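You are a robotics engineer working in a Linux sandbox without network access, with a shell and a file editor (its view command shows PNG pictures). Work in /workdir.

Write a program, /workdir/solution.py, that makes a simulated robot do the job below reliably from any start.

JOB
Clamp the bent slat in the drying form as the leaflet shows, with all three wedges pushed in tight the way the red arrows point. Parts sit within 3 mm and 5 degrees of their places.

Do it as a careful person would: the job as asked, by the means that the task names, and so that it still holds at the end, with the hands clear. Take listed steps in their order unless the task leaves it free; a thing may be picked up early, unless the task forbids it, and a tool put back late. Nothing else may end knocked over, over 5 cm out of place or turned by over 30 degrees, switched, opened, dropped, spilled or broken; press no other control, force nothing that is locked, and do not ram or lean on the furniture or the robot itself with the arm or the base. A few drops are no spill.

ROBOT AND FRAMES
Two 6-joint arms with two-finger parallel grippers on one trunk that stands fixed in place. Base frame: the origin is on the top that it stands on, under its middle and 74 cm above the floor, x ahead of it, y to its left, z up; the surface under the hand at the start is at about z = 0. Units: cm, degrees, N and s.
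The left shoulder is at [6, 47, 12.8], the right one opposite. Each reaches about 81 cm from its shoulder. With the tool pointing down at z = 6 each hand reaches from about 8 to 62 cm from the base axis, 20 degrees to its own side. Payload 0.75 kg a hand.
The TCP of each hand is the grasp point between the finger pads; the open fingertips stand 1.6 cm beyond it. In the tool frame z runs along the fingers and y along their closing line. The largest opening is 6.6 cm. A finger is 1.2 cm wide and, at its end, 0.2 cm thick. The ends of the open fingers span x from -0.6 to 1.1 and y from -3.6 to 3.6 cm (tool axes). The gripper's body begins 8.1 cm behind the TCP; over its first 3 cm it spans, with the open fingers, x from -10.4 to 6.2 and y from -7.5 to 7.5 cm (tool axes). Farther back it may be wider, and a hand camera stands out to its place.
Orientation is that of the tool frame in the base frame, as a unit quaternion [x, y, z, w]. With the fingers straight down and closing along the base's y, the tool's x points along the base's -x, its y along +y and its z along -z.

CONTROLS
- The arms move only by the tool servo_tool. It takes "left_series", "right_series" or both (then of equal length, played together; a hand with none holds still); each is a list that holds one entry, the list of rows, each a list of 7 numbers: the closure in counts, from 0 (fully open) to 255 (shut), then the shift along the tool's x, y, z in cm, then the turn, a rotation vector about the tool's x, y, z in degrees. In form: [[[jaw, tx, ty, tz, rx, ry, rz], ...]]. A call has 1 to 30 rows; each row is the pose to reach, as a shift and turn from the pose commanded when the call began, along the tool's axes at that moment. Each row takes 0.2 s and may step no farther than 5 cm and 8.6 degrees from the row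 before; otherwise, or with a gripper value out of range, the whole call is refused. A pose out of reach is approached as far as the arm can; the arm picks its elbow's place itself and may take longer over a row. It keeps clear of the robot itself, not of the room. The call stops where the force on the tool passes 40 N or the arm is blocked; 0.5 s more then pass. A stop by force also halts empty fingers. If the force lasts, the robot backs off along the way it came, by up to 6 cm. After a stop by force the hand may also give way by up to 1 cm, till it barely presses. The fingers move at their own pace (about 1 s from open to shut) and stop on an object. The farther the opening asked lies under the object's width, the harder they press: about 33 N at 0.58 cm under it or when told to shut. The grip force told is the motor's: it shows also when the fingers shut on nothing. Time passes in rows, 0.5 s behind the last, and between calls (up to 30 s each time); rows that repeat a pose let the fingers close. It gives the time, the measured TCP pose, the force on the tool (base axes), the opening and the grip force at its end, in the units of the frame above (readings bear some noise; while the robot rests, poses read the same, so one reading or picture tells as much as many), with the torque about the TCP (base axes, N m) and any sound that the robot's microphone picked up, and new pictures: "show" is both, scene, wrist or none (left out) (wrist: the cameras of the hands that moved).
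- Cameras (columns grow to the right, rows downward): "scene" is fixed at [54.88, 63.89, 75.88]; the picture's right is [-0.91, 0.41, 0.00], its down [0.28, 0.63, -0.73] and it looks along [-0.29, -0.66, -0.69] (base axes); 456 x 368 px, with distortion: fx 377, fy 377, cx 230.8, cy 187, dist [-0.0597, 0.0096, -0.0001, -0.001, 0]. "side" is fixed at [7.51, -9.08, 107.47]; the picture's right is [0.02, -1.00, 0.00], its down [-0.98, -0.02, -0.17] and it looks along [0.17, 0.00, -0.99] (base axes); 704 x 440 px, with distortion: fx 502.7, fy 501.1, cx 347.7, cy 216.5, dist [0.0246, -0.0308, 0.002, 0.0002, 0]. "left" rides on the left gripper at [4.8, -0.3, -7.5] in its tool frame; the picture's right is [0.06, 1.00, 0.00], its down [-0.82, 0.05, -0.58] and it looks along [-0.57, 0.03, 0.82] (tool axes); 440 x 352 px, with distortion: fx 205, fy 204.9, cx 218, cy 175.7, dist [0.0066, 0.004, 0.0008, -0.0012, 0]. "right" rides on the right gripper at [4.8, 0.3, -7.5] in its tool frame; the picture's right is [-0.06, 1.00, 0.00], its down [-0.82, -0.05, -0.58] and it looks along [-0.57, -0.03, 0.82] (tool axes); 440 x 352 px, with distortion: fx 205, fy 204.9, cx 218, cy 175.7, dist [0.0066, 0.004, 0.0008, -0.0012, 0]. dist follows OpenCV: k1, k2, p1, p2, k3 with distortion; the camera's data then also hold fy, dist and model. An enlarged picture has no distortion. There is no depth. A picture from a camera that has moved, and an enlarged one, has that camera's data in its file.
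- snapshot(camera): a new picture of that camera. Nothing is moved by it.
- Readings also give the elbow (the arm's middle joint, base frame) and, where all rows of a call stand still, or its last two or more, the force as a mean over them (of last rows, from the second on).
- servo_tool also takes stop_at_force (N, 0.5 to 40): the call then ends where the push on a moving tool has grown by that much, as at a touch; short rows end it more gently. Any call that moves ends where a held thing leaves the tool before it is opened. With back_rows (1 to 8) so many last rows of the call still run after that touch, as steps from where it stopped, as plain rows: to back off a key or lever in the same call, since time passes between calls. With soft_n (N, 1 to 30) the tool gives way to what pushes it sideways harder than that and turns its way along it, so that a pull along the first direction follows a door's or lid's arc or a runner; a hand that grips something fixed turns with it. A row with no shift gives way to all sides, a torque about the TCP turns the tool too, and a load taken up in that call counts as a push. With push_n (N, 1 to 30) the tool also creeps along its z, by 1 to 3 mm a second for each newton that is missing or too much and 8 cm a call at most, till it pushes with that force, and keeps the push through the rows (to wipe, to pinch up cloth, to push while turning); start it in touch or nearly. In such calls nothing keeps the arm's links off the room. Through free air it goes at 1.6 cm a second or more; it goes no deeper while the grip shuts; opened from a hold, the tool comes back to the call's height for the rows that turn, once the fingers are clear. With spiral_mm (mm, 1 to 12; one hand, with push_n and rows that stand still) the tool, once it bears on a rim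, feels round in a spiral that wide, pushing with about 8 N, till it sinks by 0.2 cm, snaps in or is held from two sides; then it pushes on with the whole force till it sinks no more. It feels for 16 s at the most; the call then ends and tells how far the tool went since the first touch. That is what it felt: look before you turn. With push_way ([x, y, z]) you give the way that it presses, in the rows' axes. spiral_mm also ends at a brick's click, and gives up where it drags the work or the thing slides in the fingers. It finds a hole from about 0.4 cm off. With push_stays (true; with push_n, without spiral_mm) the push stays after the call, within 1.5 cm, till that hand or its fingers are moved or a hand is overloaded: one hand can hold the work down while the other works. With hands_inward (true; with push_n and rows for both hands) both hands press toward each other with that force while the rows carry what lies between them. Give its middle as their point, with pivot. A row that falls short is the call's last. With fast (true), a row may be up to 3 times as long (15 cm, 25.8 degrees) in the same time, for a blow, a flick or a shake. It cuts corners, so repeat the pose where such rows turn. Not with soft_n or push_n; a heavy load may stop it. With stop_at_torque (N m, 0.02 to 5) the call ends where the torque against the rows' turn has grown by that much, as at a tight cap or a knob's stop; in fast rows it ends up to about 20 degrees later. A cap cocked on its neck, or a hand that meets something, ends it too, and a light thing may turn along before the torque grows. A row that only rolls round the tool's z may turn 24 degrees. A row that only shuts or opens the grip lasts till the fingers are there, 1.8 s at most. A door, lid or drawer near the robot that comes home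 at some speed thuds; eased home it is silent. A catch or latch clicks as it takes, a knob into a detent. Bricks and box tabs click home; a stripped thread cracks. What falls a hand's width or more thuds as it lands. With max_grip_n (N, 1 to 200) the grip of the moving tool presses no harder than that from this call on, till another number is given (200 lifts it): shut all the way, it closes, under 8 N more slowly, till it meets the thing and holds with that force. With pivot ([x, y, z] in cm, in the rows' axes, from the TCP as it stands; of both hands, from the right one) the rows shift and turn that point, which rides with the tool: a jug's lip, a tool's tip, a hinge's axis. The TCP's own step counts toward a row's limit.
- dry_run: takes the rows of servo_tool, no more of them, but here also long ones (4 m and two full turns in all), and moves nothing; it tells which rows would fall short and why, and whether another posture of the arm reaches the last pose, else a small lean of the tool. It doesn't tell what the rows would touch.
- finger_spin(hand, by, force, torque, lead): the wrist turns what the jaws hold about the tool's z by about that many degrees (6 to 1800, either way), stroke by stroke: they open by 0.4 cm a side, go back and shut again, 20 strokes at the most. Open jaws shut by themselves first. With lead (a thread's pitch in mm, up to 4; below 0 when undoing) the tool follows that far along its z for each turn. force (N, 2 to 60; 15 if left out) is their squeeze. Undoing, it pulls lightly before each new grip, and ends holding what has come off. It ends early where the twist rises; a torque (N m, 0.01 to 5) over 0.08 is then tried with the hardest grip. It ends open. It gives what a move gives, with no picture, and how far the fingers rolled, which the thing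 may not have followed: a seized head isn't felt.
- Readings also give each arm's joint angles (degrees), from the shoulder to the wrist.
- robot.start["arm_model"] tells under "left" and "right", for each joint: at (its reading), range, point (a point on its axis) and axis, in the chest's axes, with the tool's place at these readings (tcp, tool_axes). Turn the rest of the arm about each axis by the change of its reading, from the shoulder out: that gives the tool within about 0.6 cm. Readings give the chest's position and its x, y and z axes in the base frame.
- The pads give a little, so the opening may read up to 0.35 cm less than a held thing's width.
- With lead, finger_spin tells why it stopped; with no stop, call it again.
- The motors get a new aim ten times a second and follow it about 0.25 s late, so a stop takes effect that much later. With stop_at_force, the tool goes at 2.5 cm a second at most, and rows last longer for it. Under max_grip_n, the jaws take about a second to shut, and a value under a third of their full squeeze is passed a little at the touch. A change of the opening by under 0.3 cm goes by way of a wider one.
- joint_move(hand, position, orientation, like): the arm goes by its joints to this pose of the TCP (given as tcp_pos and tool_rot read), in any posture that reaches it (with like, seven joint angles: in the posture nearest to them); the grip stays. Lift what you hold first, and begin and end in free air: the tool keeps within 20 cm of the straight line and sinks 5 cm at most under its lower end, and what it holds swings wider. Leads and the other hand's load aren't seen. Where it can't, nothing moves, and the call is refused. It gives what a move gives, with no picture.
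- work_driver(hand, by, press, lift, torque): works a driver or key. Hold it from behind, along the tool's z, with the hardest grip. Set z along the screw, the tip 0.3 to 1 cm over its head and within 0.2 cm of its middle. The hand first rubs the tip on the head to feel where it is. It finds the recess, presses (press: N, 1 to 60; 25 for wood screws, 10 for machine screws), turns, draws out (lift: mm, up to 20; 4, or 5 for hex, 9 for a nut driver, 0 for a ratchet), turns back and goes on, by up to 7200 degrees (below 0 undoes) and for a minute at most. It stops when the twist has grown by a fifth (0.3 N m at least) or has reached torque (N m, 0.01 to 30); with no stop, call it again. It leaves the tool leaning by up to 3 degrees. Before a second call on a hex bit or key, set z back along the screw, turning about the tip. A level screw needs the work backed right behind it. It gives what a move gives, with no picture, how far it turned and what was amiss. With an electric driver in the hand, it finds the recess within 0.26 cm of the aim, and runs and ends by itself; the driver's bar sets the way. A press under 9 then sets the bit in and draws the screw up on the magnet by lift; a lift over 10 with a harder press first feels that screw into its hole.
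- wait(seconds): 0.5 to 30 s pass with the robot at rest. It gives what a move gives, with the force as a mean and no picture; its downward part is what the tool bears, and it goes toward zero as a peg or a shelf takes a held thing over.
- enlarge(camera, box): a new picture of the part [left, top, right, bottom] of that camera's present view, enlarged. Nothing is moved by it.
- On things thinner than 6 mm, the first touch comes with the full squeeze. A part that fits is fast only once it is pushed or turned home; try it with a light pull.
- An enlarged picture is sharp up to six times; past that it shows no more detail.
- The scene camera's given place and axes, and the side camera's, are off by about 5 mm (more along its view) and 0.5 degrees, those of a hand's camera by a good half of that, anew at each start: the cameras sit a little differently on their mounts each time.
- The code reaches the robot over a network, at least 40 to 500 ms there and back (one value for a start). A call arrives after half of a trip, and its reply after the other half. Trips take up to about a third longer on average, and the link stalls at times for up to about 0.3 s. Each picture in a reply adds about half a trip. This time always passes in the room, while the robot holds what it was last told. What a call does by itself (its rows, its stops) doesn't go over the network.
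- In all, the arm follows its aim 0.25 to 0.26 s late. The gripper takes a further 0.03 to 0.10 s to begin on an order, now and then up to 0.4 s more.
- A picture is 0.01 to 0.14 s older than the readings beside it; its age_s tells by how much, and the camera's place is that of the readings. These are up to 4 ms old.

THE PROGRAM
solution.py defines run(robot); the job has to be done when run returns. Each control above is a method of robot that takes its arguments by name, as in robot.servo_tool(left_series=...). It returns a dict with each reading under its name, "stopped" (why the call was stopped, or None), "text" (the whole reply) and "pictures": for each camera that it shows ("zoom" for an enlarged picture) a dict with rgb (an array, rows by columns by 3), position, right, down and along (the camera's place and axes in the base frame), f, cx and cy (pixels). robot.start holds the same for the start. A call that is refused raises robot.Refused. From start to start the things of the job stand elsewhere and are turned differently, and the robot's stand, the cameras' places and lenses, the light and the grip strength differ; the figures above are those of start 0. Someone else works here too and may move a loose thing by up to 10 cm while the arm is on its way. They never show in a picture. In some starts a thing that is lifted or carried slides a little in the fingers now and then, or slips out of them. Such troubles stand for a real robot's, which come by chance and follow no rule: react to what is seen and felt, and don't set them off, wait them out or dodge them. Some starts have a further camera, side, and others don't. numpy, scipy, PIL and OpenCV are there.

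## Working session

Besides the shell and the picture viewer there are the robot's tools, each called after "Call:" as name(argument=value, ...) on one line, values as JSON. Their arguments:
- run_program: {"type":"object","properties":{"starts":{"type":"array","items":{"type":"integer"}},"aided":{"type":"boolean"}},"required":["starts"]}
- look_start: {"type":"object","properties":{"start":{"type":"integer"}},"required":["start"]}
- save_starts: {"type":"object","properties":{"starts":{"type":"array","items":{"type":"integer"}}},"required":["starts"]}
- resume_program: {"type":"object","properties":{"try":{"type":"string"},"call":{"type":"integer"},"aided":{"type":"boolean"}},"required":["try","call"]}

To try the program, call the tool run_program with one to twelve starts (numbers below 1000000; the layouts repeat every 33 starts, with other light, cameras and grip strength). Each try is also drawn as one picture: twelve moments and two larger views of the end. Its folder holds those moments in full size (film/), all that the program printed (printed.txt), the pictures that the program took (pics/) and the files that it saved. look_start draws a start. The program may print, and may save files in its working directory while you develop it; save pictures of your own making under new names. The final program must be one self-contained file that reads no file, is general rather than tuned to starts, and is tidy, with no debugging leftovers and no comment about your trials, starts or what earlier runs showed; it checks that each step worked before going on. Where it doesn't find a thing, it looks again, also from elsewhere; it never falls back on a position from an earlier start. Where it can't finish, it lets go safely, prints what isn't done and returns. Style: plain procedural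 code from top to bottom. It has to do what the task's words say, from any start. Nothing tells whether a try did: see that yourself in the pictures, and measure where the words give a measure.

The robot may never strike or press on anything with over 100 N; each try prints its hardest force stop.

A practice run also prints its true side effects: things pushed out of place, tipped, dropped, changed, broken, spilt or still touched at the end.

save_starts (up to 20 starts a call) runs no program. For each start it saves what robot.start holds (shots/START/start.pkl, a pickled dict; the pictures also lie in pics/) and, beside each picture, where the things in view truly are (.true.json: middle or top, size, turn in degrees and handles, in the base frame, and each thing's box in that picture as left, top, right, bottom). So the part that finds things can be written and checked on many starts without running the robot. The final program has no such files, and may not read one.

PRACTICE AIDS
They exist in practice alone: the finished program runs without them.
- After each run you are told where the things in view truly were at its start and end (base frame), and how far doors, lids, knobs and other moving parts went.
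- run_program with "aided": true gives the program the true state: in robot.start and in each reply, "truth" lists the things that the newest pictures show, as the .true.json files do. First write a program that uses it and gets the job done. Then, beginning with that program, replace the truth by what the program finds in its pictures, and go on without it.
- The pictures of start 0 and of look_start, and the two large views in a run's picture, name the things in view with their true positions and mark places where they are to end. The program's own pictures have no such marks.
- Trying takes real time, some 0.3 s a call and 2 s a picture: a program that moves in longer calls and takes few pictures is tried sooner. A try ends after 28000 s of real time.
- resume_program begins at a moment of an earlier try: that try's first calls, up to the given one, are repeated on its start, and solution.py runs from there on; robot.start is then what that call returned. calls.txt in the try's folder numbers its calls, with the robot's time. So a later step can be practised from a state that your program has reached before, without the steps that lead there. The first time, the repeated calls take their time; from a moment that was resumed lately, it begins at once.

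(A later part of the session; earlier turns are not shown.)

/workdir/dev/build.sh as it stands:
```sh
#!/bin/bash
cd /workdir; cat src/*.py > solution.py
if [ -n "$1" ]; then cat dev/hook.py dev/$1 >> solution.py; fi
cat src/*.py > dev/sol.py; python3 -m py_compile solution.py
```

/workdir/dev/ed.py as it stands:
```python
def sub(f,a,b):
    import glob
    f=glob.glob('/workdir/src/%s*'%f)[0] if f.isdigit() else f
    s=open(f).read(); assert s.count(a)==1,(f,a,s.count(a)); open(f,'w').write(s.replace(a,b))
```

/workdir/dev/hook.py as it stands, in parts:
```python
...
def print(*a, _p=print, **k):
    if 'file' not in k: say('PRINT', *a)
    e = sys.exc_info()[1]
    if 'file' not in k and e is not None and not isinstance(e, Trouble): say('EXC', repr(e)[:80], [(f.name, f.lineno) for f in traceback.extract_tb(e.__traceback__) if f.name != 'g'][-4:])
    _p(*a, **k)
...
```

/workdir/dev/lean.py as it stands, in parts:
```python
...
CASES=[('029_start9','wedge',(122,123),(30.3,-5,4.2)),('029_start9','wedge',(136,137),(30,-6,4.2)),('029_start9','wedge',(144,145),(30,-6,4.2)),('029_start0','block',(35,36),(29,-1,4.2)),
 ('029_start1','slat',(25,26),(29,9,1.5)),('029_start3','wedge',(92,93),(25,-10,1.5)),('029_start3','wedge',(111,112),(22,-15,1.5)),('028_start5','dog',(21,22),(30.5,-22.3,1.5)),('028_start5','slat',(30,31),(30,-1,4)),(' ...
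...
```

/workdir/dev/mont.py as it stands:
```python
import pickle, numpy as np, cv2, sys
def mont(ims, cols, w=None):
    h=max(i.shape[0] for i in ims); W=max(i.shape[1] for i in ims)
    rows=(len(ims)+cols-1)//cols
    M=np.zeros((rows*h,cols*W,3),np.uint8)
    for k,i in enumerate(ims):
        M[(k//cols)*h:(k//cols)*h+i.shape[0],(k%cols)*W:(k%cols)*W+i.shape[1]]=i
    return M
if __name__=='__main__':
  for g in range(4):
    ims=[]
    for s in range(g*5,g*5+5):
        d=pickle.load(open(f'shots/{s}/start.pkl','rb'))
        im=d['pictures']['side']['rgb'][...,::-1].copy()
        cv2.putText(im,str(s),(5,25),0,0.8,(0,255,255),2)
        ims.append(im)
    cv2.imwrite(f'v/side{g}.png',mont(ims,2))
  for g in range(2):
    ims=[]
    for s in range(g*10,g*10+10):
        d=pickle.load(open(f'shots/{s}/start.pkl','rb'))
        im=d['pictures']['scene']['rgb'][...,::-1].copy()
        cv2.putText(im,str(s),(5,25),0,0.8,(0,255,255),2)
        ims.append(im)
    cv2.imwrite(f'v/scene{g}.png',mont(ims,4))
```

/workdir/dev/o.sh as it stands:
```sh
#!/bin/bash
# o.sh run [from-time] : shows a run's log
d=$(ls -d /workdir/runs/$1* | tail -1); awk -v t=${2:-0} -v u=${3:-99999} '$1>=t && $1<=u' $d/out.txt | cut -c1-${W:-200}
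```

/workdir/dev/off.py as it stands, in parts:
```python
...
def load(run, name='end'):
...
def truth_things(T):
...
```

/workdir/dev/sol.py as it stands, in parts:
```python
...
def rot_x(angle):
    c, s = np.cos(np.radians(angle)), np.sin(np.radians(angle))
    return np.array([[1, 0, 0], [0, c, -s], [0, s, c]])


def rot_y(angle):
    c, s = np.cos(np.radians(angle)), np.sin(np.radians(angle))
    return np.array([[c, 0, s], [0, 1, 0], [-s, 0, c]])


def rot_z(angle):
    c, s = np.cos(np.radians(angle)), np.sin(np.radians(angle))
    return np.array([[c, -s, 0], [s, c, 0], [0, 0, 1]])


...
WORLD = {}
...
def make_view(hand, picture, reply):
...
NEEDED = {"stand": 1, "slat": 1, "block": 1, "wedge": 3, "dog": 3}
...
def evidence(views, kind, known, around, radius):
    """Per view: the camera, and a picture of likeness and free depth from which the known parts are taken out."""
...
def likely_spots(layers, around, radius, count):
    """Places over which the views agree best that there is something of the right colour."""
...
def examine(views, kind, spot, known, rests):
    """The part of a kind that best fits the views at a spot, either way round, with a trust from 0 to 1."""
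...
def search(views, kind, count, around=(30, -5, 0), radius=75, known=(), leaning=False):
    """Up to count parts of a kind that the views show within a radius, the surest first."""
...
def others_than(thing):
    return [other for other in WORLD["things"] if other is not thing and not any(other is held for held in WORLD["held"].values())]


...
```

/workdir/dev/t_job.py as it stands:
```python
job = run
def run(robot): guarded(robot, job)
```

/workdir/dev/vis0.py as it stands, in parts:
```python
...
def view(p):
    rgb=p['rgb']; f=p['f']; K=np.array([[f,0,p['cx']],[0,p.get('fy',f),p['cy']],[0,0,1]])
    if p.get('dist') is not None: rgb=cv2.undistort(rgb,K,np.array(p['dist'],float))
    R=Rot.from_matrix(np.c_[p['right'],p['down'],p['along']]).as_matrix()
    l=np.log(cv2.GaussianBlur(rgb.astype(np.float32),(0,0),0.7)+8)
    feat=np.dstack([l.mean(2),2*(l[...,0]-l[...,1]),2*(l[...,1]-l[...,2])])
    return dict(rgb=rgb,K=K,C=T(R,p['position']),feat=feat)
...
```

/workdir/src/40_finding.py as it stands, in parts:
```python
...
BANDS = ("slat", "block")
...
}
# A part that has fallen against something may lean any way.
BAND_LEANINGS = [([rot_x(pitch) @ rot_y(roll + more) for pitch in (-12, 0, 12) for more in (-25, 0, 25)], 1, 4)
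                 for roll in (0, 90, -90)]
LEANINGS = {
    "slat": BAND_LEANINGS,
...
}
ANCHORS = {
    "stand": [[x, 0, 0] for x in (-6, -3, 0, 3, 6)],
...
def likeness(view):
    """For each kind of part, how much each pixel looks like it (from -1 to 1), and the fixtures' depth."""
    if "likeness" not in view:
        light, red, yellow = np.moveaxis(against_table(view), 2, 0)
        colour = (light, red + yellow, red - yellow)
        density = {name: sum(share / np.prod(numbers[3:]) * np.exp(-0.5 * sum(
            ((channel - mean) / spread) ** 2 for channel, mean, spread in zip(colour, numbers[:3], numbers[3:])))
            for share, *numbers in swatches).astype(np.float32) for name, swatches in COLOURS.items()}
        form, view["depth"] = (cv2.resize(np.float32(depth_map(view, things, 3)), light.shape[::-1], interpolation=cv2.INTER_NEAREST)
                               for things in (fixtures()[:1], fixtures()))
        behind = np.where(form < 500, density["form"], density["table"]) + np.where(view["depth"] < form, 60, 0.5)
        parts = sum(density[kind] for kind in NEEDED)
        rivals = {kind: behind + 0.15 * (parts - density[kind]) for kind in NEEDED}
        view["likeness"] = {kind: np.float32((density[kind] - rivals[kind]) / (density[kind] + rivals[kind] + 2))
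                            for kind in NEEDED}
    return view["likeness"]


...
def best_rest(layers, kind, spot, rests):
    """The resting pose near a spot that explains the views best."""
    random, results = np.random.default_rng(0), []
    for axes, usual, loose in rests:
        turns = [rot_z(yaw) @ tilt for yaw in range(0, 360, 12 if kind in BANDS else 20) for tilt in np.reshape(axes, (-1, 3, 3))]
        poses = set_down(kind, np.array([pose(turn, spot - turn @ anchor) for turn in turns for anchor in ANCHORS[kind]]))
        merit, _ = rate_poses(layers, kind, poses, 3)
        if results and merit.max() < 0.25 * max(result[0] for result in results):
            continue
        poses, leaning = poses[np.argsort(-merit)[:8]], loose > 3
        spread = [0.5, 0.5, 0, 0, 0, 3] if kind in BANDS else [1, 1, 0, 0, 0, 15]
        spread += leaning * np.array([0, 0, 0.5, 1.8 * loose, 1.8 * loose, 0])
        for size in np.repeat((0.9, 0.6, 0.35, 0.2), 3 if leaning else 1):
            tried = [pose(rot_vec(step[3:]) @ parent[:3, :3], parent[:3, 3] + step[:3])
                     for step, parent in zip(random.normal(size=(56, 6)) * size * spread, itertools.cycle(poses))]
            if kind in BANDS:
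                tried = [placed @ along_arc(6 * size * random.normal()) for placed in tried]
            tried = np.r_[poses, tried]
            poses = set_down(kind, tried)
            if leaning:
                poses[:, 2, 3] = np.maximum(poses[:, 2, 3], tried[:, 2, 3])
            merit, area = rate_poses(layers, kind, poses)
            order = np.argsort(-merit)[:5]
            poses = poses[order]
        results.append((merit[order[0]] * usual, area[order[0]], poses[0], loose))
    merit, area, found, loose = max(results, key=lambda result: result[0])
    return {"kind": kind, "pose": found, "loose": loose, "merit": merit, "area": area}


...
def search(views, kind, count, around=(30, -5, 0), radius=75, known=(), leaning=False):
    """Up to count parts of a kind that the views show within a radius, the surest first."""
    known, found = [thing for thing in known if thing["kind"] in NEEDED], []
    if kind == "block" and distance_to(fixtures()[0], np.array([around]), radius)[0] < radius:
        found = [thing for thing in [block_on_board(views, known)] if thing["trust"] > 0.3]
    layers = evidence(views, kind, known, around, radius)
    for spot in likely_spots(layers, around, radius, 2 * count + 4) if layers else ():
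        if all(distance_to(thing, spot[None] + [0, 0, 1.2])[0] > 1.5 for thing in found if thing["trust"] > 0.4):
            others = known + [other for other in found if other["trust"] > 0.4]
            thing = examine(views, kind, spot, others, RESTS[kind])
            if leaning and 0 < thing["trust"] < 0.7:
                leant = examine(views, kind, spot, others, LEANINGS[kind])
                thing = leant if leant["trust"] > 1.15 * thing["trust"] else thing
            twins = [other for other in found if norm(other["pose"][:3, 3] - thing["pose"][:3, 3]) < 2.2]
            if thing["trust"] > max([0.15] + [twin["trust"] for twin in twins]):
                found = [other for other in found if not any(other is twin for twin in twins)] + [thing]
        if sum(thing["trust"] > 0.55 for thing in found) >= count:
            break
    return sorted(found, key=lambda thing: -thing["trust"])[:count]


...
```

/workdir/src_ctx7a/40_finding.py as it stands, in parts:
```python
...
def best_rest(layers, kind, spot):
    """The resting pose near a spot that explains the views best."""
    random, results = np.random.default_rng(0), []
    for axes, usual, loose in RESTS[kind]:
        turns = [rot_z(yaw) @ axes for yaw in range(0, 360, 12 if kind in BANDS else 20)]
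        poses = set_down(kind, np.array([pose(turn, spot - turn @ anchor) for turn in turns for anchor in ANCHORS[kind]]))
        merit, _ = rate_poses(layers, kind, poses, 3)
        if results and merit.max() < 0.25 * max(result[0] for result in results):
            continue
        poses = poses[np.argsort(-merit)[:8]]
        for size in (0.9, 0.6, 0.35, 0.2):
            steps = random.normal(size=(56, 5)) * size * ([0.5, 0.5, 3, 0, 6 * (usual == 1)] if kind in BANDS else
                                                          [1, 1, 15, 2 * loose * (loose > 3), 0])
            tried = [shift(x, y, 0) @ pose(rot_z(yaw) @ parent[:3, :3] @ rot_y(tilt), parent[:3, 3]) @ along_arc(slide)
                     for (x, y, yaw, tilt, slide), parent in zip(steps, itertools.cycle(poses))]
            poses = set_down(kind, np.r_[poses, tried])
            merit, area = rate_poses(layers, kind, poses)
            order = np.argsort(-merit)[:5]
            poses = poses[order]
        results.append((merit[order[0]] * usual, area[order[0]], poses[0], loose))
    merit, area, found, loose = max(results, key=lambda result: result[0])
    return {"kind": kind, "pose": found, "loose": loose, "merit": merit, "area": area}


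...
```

```bash
cd /workdir && cat > dev/tmp.py <<'EOF'
import sys,time; sys.path.insert(0,'/workdir/dev')
from off import *
exec(open('/workdir/dev/lean.py').read().split('for n,')[0].split('from off import *')[1])
def setup(n):
    run,kind,ids,spot=CASES[n]
    d=pickle.load(open(f'/workdir/runs/{run}/end.pkl','rb')); WORLD.clear(); WORLD.update(d['W']); WORLD['held']={}
    vs=[make_view(*d['views'][k]) for k in ids]; T=truth_things(d['views'][ids[-1]][2]['truth'])
    tr=min((t for t in T if t['kind']==kind),key=lambda t:norm(t['pose'][:2,3]-spot[:2]))
    keep=[t for t in WORLD['things'] if t['kind'] in('leaflet','stand') or any(u is not tr and u['kind']==t['kind'] and norm(u['pose'][:3,3]-t['pose'][:3,3])<1 for u in T)]
    WORLD['things']=keep
    return vs,kind,np.array(spot),keep,tr
def desc(p): return '%s x-axis %s z-axis %s'%(np.round(p[:3,3],1),np.round(p[:3,0],2),np.round(p[:3,2],2))
if __name__=='__main__':
  for n in map(int,sys.argv[1:]):
    vs,kind,spot,keep,tr=setup(n); known=[t for t in keep if t['kind'] in NEEDED]
    print(n,'truth',tr['t'],desc(tr['pose']))
    layers=evidence(vs,kind,known,spot,14); spots=likely_spots(layers,spot,14,3); print(' spots',spots)
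    t0=time.time(); res=[]
    for pitch in (-60,-30,0,30,60):
        for roll in (-60,-30,0,30,60,90):
            r=examine(vs,kind,spots[0],known,[(rot_y(pitch)@rot_x(roll),1,8)]); res.append((r['trust'],pitch,roll,desc(r['pose'])))
    for r in sorted(res)[::-1][:5]: print('  %.2f'%r[0],*r[1:])
    print(time.time()-t0)
EOF
python3 dev/tmp.py 0 1 2
```

```text
0 truth {'name': 'wedge', 'centre': [31.0, -6.0, 5.1], 'size': [6.4, 2.4, 4.2], 'yaw': -88.0, 'tilt': 31, 'foot_top_z': [2.5, 7.7]} [31.  -6.   5.1] x-axis [-0.03  1.    0.  ] z-axis [0. 0. 1.]
 spots [array([30.1 , -7.  ,  2.57]), array([30.7 , -3.4 ,  2.57]), array([16.3 ,  2.  , -0.18])]
  0.68 30 30 [30.5 -5.7  4.8] x-axis [-0.06  1.   -0.02] z-axis [0.48 0.05 0.87]
  0.68 0 30 [30.5 -5.7  4.8] x-axis [-0.06  1.   -0.02] z-axis [0.48 0.05 0.87]
  0.60 0 0 [30.5 -5.7  4.8] x-axis [-0.06  1.   -0.02] z-axis [0.48 0.05 0.87]
  0.58 -30 30 [30.5 -5.7  4.8] x-axis [-0.06  1.   -0.03] z-axis [0.49 0.05 0.87]
  0.45 60 -30 [30.5 -5.8  4.9] x-axis [-0.11 -0.99  0.13] z-axis [0.47 0.06 0.88]
18.312803745269775
1 truth {'name': 'wedge', 'centre': [31.0, -6.0, 5.1], 'size': [6.4, 2.4, 4.2], 'yaw': -88.0, 'tilt': 31, 'foot_top_z': [2.5, 7.7]} [31.  -6.   5.1] x-axis [-0.03  1.    0.  ] z-axis [0. 0. 1.]
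 spots [array([29.8 , -7.4 ,  2.57]), array([29.2 , -3.8 ,  2.57]), array([22.  ,  7.6 , -0.18])]
  0.41 -30 0 [29.1 -6.2  5.1] x-axis [-0.15  0.99  0.08] z-axis [-0.32 -0.12  0.94]
  0.40 30 -60 [29.3 -5.8  4.7] x-axis [ 0.05  0.96 -0.26] z-axis [-0.62  0.24  0.74]
  0.40 60 -60 [29.1 -6.1  5.1] x-axis [ 0.12  0.93 -0.36] z-axis [-0.62  0.35  0.7 ]
  0.39 0 -30 [29.3 -5.8  4.7] x-axis [ 0.05  0.97 -0.26] z-axis [-0.62  0.23  0.75]
  0.38 0 -60 [29.3 -5.7  4.2] x-axis [-0.06  0.99 -0.09] z-axis [-0.51  0.04  0.86]
19.15392231941223
2 truth {'name': 'wedge', 'centre': [31.0, -6.0, 5.1], 'size': [6.4, 2.4, 4.2], 'yaw': -88.0, 'tilt': 31, 'foot_top_z': [2.5, 7.7]} [31.  -6.   5.1] x-axis [-0.03  1.    0.  ] z-axis [0. 0. 1.]
 spots [array([29.8 , -7.4 ,  2.57]), array([29.8 , -3.8 ,  2.57]), array([43.6 , -2.  , -0.18])]
  0.59 -60 0 [30.5 -5.7  4.7] x-axis [-0.06  1.   -0.04] z-axis [0.47 0.06 0.88]
  0.58 -30 30 [30.5 -5.7  4.7] x-axis [-0.06  1.   -0.04] z-axis [0.47 0.06 0.88]
  0.56 0 30 [30.5 -5.7  4.7] x-axis [-0.06  1.   -0.04] z-axis [0.47 0.06 0.88]
  0.56 -30 0 [30.5 -5.7  4.7] x-axis [-0.06  1.   -0.04] z-axis [0.47 0.06 0.88]
  0.55 30 30 [30.5 -5.7  4.7] x-axis [-0.06  1.   -0.04] z-axis [0.47 0.06 0.88]
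15.11915373802185
```

```bash
cd /workdir && cat > /tmp/e.py <<'EOF'
import sys; sys.path.insert(0,'/workdir/dev')
from ed import sub
s=open('/workdir/src/40_finding.py').read()
a=s.index('# A part that has fallen against'); b=s.index('ANCHORS = {')
s=s[:a]+'''# A part that has fallen against something may lean any way.
LEANINGS = {kind: [(rot_x(pitch) @ rot_y(roll), 1, 4) for pitch in (-9, 9) for roll in (-90, -55, -20, 20, 55, 90)] for kind in BANDS}
LEANINGS["wedge"] = [(rot_y(pitch) @ rot_x(roll), 1, 8) for pitch in (-40, 0, 40) for roll in (-60, -25, 25, 60)]
'''+s[b:]
open('/workdir/src/40_finding.py','w').write(s)
sub('40','''        turns = [rot_z(yaw) @ tilt for yaw in range(0, 360, 12 if kind in BANDS else 20) for tilt in np.reshape(axes, (-1, 3, 3))]
''','''        turns = [rot_z(yaw) @ axes for yaw in range(0, 360, 12 if kind in BANDS else 20)]
''')
sub('40','''            if leaning and 0 < thing["trust"] < 0.7:
                leant = examine(views, kind, spot, others, LEANINGS[kind])
''','''            if leaning and 0 < thing["trust"] < 0.62:
                leant = max((examine(views, kind, spot, others, [rest]) for rest in LEANINGS[kind]), key=lambda fit: fit["trust"])
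''')
sub('40','''                            for kind in NEEDED}
    return view["likeness"]''','''                            for kind in NEEDED}
        view["likeness"]["block"][(form < 500) & (view["likeness"]["block"] < 0)] *= 0.1
    return view["likeness"]''')
EOF
python3 /tmp/e.py; dev/build.sh t_job.py; time python3 dev/lean.py 0 1 2 3 4 7; diff <(sed -n '/^def best_rest/,/^def measure/p' src_ctx7a/40_finding.py) <(sed -n '/^def best_rest/,/^def measure/p' src/40_finding.py)
```

```text
0 029_start9 wedge truth [31.0, -6.0, 5.1] -88.0 31 | [(array([30.53, -5.66,  4.84]), 'yaw 93 tilt 29 t0.67 loose 8')] 7.8s
1 029_start9 wedge truth [31.0, -6.0, 5.1] -88.0 31 | [(array([29.34, -5.66,  4.14]), 'yaw 94 tilt 32 t0.42 loose 8')] 8.9s
2 029_start9 wedge truth [31.0, -6.0, 5.1] -88.0 31 | [(array([30.49, -5.73,  4.71]), 'yaw 93 tilt 28 t0.58 loose 8')] 7.4s
3 029_start0 block truth [26.1, 2.1, 3.8] -126.0 23 | [(array([24.77,  2.71,  4.29]), 'yaw -34 tilt 24 t0.45 loose 4')] 22.9s
4 029_start1 slat truth [28.0, 11.0, 2.2] -154.0 90 | [(array([27.55, 11.48,  0.64]), 'yaw 149 tilt 91 t0.55 loose 4')] 11.4s
1c1
< def best_rest(layers, kind, spot):
---
> def best_rest(layers, kind, spot, rests):
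4c4
<     for axes, usual, loose in RESTS[kind]:
---
>     for axes, usual, loose in rests:
10,16c10,21
<         poses = poses[np.argsort(-merit)[:8]]
<         for size in (0.9, 0.6, 0.35, 0.2):
<             steps = random.normal(size=(56, 5)) * size * ([0.5, 0.5, 3, 0, 6 * (usual == 1)] if kind in BANDS else
<                                                           [1, 1, 15, 2 * loose * (loose > 3), 0])
<             tried = [shift(x, y, 0) @ pose(rot_z(yaw) @ parent[:3, :3] @ rot_y(tilt), parent[:3, 3]) @ along_arc(slide)
<                      for (x, y, yaw, tilt, slide), parent in zip(steps, itertools.cycle(poses))]
<             poses = set_down(kind, np.r_[poses, tried])
---
>         poses, leaning = poses[np.argsort(-merit)[:8]], loose > 3
>         spread = [0.5, 0.5, 0, 0, 0, 3] if kind in BANDS else [1, 1, 0, 0, 0, 15]
>         spread += leaning * np.array([0, 0, 0.5, 1.8 * loose, 1.8 * loose, 0])
>         for size in np.repeat((0.9, 0.6, 0.35, 0.2), 3 if leaning else 1):
>             tried = [pose(rot_vec(step[3:]) @ parent[:3, :3], parent[:3, 3] + step[:3])
>                      for step, parent in zip(random.normal(size=(56, 6)) * size * spread, itertools.cycle(poses))]
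>             if kind in BANDS:
>                 tried = [placed @ along_arc(6 * size * random.normal()) for placed in tried]
>             tried = np.r_[poses, tried]
>             poses = set_down(kind, tried)
>             if leaning:
>                 poses[:, 2, 3] = np.maximum(poses[:, 2, 3], tried[:, 2, 3])Traceback (most recent call last):
  File "/workdir/dev/lean.py", line 12, in <module>
    WORLD['things']=keep; t0=time.time(); r=search(vs,kind,1,np.array(spot),14,keep,True)
                                            ~~~~~~^^^^^^^^^^^^^^^^^^^^^^^^^^^^^^^^^^^^^^^
  File "/workdir/dev/sol.py", line 1205, in search
    leant = max((examine(views, kind, spot, others, [rest]) for rest in LEANINGS[kind]), key=lambda fit: fit["trust"])
                                                                        ~~~~~~~~^^^^^^
KeyError: 'dog'

real	1m1.959s
user	1m0.070s
sys	0m0.778s
```

```bash
cd /workdir && cat > /tmp/e.py <<'EOF'
import sys; sys.path.insert(0,'/workdir/dev')
from ed import sub
sub('40','''            if leaning and 0 < thing["trust"] < 0.62:''','''            if leaning and kind in LEANINGS and 0 < thing["trust"] < 0.62:''')
sub('60','''others_than(thing), thing["kind"] in LEANINGS) if''','''others_than(thing), True) if''')
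EOF
python3 /tmp/e.py; dev/build.sh t_job.py; python3 dev/lean.py 7 9 10; cat dev/det.py; cp dev/sol.py /tmp/sol_new.py; cat src_ctx7a/*.py > dev/sol.py; sed 's/,keep,True)/,keep)/' dev/lean.py > dev/lean0.py; python3 dev/lean0.py 7 9 10; python3 dev/det.py 1 3 5 16 2>&1 | grep -i dog | cut -c1-150; cp /tmp/sol_new.py dev/sol.py;  python3 dev/det.py 1 3 5 16 2>&1 | grep -i dog | cut -c1-150
```

```text
7 028_start5 dog truth [31.5, -22.3, 3.4] 22.0 38 | [(array([ 30.42, -21.95,   3.28]), 'yaw -145 tilt 21 t0.32 loose 8')] 1.6s
9 028_start16 dog truth [28.2, -21.1, 4.0] -93.0 90 | [(array([ 28.15, -20.64,   3.75]), 'yaw 29 tilt 90 t0.71 loose 1.5')] 0.7s
10 027_start16 dog truth [29.3, -11.2, 4.6] 124.0 0 | [(array([ 29.22, -10.78,   4.4 ]), 'yaw 1 tilt 0 t0.47 loose 0.3')] 2.5s
import sys,time; sys.path.insert(0,'dev')
from off import *
F=pickle.load(open('dev/fitted.pkl','rb'))
for s in map(int,sys.argv[1:]):
    d,vs=load(f'008_start{s}'); T=F[s]; WORLD['things']=[]; WORLD['table_colours']={'left':[],'right':[]}
    vs=[v for v in vs if v['id'] not in (1,2,12,13)]
    t0=time.time(); L=find_leaflet([v for v in vs if v['hand']=='right']); WORLD['things'].append(L); tl=[t for t in T if t['kind']=='leaflet']
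    print('\n==',s,'L',untwist(inv(tl[0]['pose'])@L['pose'])[[0,2,4]] if tl else None,end='')
    for kind,n in NEEDED.items():
        t0=time.time(); r=search(vs,kind,n+1,known=WORLD['things']); line=''
        for i,t in enumerate(r):
            m=min((x for x in T if x['kind']==kind),key=lambda x:norm(x['pose'][:3,3]-t['pose'][:3,3])); e=norm(m['pose'][:3,3]-t['pose'][:3,3])
            ax=2 if kind=='dog' else 0; a=np.degrees(np.arccos(np.clip(m['pose'][:3,ax]@t['pose'][:3,ax],-1,1)))
            line+=' [%s%s e%.1f a%.0f t%.2f]'%('EXTRA ' if i>=n else '',np.round(t['pose'][:2,3]).astype(int) if e>1 else '',e,a,t['trust'])
        print(' ',kind,line,'MISSING' if len(r)<n else '',end=''); WORLD['things']+=r[:n]
7 028_start5 dog truth [31.5, -22.3, 3.4] 22.0 38 | [(array([ 30.36, -21.97,   3.56]), 'yaw -94 tilt 23 t0.30 loose 8')] 2.0s
9 028_start16 dog truth [28.2, -21.1, 4.0] -93.0 90 | [(array([ 28.15, -20.64,   3.75]), 'yaw 27 tilt 90 t0.72 loose 1.5')] 0.6s
10 027_start16 dog truth [29.3, -11.2, 4.6] 124.0 0 | [(array([ 29.22, -10.78,   4.4 ]), 'yaw 1 tilt 0 t0.47 loose 0.3')] 2.0s
== 1 L [ 0.1  -0.65 -0.64]  stand  [ e0.1 a0 t0.72] [EXTRA [22 57] e92.3 a92 t0.34]   slat  [ e0.0 a0 t0.75] [EXTRA [30 60] e42.3 a90 t0.26]   block  
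== 3 L [-0.05  0.12  0.11]  stand  [ e0.0 a180 t0.49]   slat  [ e0.0 a0 t0.75] [EXTRA [40 71] e46.5 a90 t0.37]   block  [ e0.1 a0 t0.55] [EXTRA [ 10 -
== 5 L [-0.28 -0.18 -0.69]  stand  [ e0.0 a0 t0.66] [EXTRA [21 66] e92.0 a91 t0.32]   slat  [ e0.1 a0 t0.68] [EXTRA [38 71] e49.8 a90 t0.27]   block  
== 16 L None  stand  [ e0.1 a0 t0.68]   slat  [ e0.2 a0 t0.68] [EXTRA [39 62] e47.0 a90 t0.21]   block  [ e0.3 a0 t0.77] [EXTRA [55 -5] e44.6 a106 t0.
== 1 L [ 0.1  -0.65 -0.64]  stand  [ e0.1 a0 t0.72] [EXTRA [22 57] e92.3 a92 t0.35]   slat  [ e0.0 a0 t0.75] [EXTRA [38 62] e44.3 a65 t0.25]   block  
== 3 L [-0.05  0.12  0.11]  stand  [ e0.0 a0 t0.51]   slat  [ e0.0 a0 t0.75] [EXTRA [39 69] e44.9 a88 t0.30]   block  [ e0.1 a0 t0.56] [EXTRA [ 10 -58
== 5 L [-0.28 -0.18 -0.69]  stand  [ e0.0 a180 t0.67] [EXTRA [21 66] e92.0 a88 t0.32]   slat  [ e0.1 a0 t0.67] [EXTRA [21 71] e49.0 a91 t0.26]   block
== 16 L None  stand  [ e0.1 a0 t0.68]   slat  [ e0.2 a0 t0.69] [EXTRA [39 61] e46.6 a92 t0.21]   block  [ e0.3 a0 t0.78] [EXTRA [55 -5] e44.8 a103 t0.
```

```bash
cd /workdir && python3 dev/det.py 1 2 3 5 16 2>&1 | sed 's/.*  block /block /' | cut -c1-420
```

```text
block  [ e0.1 a0 t0.82] [EXTRA [54 -6] e44.7 a70 t0.22]   wedge  [ e0.1 a0 t0.78] [ e0.0 a0 t0.77] [ e0.1 a0 t0.72]   dog  [ e0.0 a0 t0.64] [ e0.3 a178 t0.59] [ e0.3 a0 t0.53] 
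block  [ e0.5 a1 t0.74]   wedge  [ e0.1 a0 t0.83] [ e0.1 a1 t0.68] [ e0.1 a1 t0.55]   dog  [ e0.1 a0 t0.67] [ e0.0 a0 t0.59] [ e0.2 a177 t0.46] 
block  [ e0.1 a0 t0.56] [EXTRA [ 10 -58] e105.4 a171 t0.21]   wedge  [ e0.0 a0 t0.74] [ e0.0 a0 t0.71] [ e0.4 a0 t0.30]   dog  [ e0.2 a176 t0.72] [ e0.1 a0 t0.68] [ e0.2 a0 t0.47] 
block  [ e0.2 a0 t0.70]   wedge  [ e0.0 a0 t0.89] [ e0.1 a0 t0.83] [ e0.1 a0 t0.79]   dog  [ e0.1 a0 t0.78] [ e0.1 a0 t0.64] [ e0.3 a12 t0.27] 
block  [ e0.3 a0 t0.78] [EXTRA [55 -5] e44.8 a103 t0.22]   wedge  [ e0.1 a0 t0.79] [ e0.1 a0 t0.73] [ e0.1 a0 t0.72]   dog  [ e0.1 a0 t0.58] [ e0.1 a2 t0.44] [ e0.3 a0 t0.30] 
```

```bash
cd /workdir && cat dev/hook.py | cut -c1-220; cat dev/s.sh dev/l.sh
```

```text
# ======== development hooks
import pickle, sys, time, traceback, functools
np.set_printoptions(precision=2, suppress=True, linewidth=200)
OUT = open('out.txt', 'w')
def say(*a): print('%6.1f' % WORLD.get('reply', {}).get('time_s', 0), *a, file=OUT, flush=True)
def print(*a, _p=print, **k):
    if 'file' not in k: say('PRINT', *a)
    e = sys.exc_info()[1]
    if 'file' not in k and e is not None and not isinstance(e, Trouble): say('EXC', repr(e)[:80], [(f.name, f.lineno) for f in traceback.extract_tb(e.__traceback__) if f.name != 'g'][-4:])
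    _p(*a, **k)
def dump(name, **kw):
    W = {k: v for k, v in WORLD.items() if k not in ('robot', 'reply', 'views', 'first_views')}
    W['reply'] = {k: v for k, v in WORLD['reply'].items() if k != 'pictures'}
    pickle.dump(dict(W=W, **kw), open(name + '.pkl', 'wb'))
VIEWS, FITS = [], []
def brief(m): return '%s yaw %.1f tilt %.1f' % (m[:3, 3], bearing(m[:3, 0]), np.degrees(np.arccos(np.clip(abs(m[2, 2]), -1, 1))))
def wrapped(name, after=None, before=None):
    f = globals()[name]
    def g(*a, **k):
        c = before(*a, **k) if before else None
        t = time.process_time(); r = f(*a, **k); WORLD['cpu'] = time.process_time() - t
        if after: after(r, c, *a, **k)
        return r
    globals()[name] = g
def _mv(v, c, hand, picture, reply):
    v['id'] = len(VIEWS); VIEWS.append((hand, picture, {k: x for k, x in reply.items() if k != 'pictures'}))
wrapped('make_view', _mv)
def _fit(r, c, views, kind, edges, place, *a, **k):
    WORLD['fit'] = 'v%s share %.2f n %d' % ([v['id'] for v in views], r[2], r[3])
    if kind and len(views) < 3: FITS.append((kind, [(v['id'], place(r[0], v)) for v in views], r[2], r[3]))
    WORLD.setdefault("best", []).append((r[2] * r[3] ** 0.5, WORLD["fit"])); WORLD["best"] = WORLD["best"][-12:]
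wrapped('fit_edges', _fit)
wrapped('send', lambda r, c, hand, goals, **o: (r['stopped'] or o) and say('    send', hand, {k: v for k, v in o.items() if k != 'push_way'}, 'moved', tool_pose(hand)[:3, 3] - c, 'F', r[hand + '_contact_force'], (r['stop
wrapped('settle', lambda r, c, hand, goal, *a, **k: r > 0.15 and say('    settle', hand, 'left %.2f' % r, tool_pose(hand)[:3, 3] - goal[:3, 3], 'in %.1f s' % (WORLD['reply']['time_s'] - c)), lambda *a, **k: WORLD['reply'
wrapped('search', lambda r, c, views, kind, *a, **k: say('  search', kind, [v['id'] for v in views][:4], ['%s t%.2f' % (brief(t['pose']), t['trust']) for t in r], 'cpu %.1f' % WORLD['cpu']))
wrapped('plan_carry', lambda r, c, thing, *a: say('  plan', thing['kind'], thing['pose'][:3, 3], 'cost %.1f' % r['cost'], r.get('hand'), r.get('grip'), r.get('final'), 'cpu %.1f' % WORLD['cpu']))
wrapped('pick_up', lambda r, c, thing, plan: say(' pick', thing['kind'], r, 'opening', opening(plan['hand'])), lambda thing, plan: say(' PICK', thing['kind'], plan['hand'], brief(plan['from'] @ GRIPS[thing['kind']][plan[
wrapped('lies_as_known', lambda r, c, views, thing, *a: say('   lies', thing['kind'], r, WORLD['best'][0][1], [b[1].split()[-3] for b in WORLD['best'][1:]] or '', 'change', untwist(inv(c) @ thing['pose'])), lambda views,
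wrapped('plan_shove', lambda r, c, thing: say(' SHOVE', thing['kind'], r[1], r[2], 'cpu %.1f' % WORLD['cpu']))
wrapped('measure_in_hand', lambda r, c, hand, *a: say('   in hand', max(WORLD['best'])[1], 'change', untwist(shift(-FINGERTIP) @ WORLD['held'][hand]['in_hand'] @ inv(c) @ shift(FINGERTIP)), 'opening', opening(hand)), lam
wrapped('align_on_form', lambda r, c, view: say('   form', WORLD['fit'], untwist(inv(form_pose()) @ r @ form_pose())))
wrapped('inspect', lambda r, c, thing, station, *a: say(' ERROR', thing['kind'], station, r))
wrapped('plan_push', lambda r, c, thing, spot, d, length, *a, **k: say(' push', thing['kind'], r[0], brief(r[1]), 'length %.2f' % length))
wrapped('let_go', None, lambda hand, placed: say(' let go', hand, untwist(inv(placed) @ tool_pose(hand) @ WORLD['held'][hand]['in_hand']), 'F', WORLD['reply'][hand + '_contact_force']))
wrapped('feel_down', lambda r, c, hand, goal, beyond, *a: say('    feel', hand, 'beyond', beyond, 'left', (tool_pose(hand) - goal)[:3, 3], 'F', WORLD['reply'][hand + '_contact_force']))
wrapped('still_there', lambda r, c, *a: say(' still there', r))
def _offs(r, c, things, *a):
    if len(things) == 2:
        st = int(np.argmin([norm(apply(inv(form_pose()), things[1]['pose'][:3, 3])[:2] - h) for h in HOLES]))
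        say('  offset', st, '%.3f' % ((things[0]['pose'][:3, 3] - apply(things[1]['pose'], [0, 0, PIN_LENGTH - DOG_LENGTH / 2])) @ arrow_direction(st)), r['hand'], 'w', misplacement(things[0], st), 'd', misplacement(thin
wrapped('look_on_form', _offs)
wrapped('wedge_excess', lambda r, c, w, st: say(' EXCESS', st, '%.3f' % r))
wrapped('push', lambda r, c, thing, stance, d, start, end: say(' PUSHED', thing['kind'], 'from %.2f to %.2f went %.3f' % (start, end, r)))
wrapped('see_to', None, lambda *a: say('STEP', *a))
LOG = []
wrapped('send', lambda r, c, hand, goals, **o: LOG.append(dict(hand=hand, cmd=inverse(hand, WORLD['arms'][hand]['command']), read=inverse(hand, read_pose(hand, r)), before=c, t=r['time_s'], ok=WORLD['arms'][hand]['in_ste
CREEP = []
wrapped('send', lambda r, c, hand, goals, **o: len(goals) == 2 and goals[0] is goals[1] and CREEP.append('%.2f>%.2f' % (norm(goals[0][:3, 3] - c[0]), (apply(tool_pose(hand), FINGERTIP) - c[1]) @ unit(goals[0][:3, 3] - c[
wrapped('push', lambda *a: (say('  creep', *CREEP), CREEP.clear()))
def guarded(robot, fn):
    try: fn(robot)
    except Exception as e: say('EXC', [(f.name, f.lineno) for f in traceback.extract_tb(e.__traceback__) if f.name != 'g'][2:]); print(repr(e)[:200])
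    finally:
        say('form', WORLD['calibration'][:4], 'cpu %.0f' % time.process_time()); dump('end', views=VIEWS, fits=FITS, log=LOG, truth=robot.start.get('truth')); OUT.flush()
#!/bin/bash
# s.sh prefix : summary of a batch
for d in /workdir/runs/$1*; do echo "== $(basename $d) $(tail -1 $d/out.txt | awk '{print $1, $NF}')"; grep "PRINT\|DROP\|SHOVE\|EXC \|left the tool\| False\|still there False" $d/out.txt | grep -v " plan \| pick " | cut -c1-${W:-130}; done
#!/bin/bash
W=${W:-165} /workdir/dev/o.sh "$@" | grep -v "feel\|settle\|   form\|creep\|offset\|STEP"
```

```bash
cd /workdir && python3 - <<'EOF'
import glob,re,collections
R=collections.defaultdict(list)
for f in sorted(glob.glob('runs/02[4-9]_*/out.txt')):
    for l in open(f):
        m=re.search(r'lies (\w+) (True|False) v\[.*?\] share ([\d.]+) n (\d+) (\[.*?\])?',l)
        if m:
            sh=max([float(m[3])]+([float(x) for x in eval(m[5])] if m[5] else []))
            if sh<0.8 and m[2]=='True': R[m[1]].append('%s@%s:%.2f'%(f.split('/')[1].replace('_start','/'),l.split()[0].split('.')[0],sh))
for k,v in R.items(): print(k,len(v),*v)
EOF
```

```text
slat 12 026/2@207:0.56 027/15@924:0.71 027/16@506:0.72 027/16@536:0.76 027/16@563:0.73 027/16@615:0.70 027/16@811:0.75 027/2@154:0.67 027/2@237:0.43 027/2@240:0.47 027/2@327:0.49 027/2@410:0.65
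dog 3 027/16@723:0.56 027/16@729:0.50 027/18@1131:0.70
wedge 18 029/3@924:0.65 029/3@988:0.67 029/3@1092:0.69 029/3@1264:0.65 029/3@1524:0.66 029/3@1669:0.68 029/3@2111:0.79 029/3@2322:0.61 029/3@2443:0.64 029/3@2566:0.62 029/9@1016:0.60 029/9@1088:0.63 029/9@1138:0.64 029/9@1149:0.64 029/9@1190:0.62 029/9@1200:0.57 029/9@1239:0.63 029/9@1249:0.61
```

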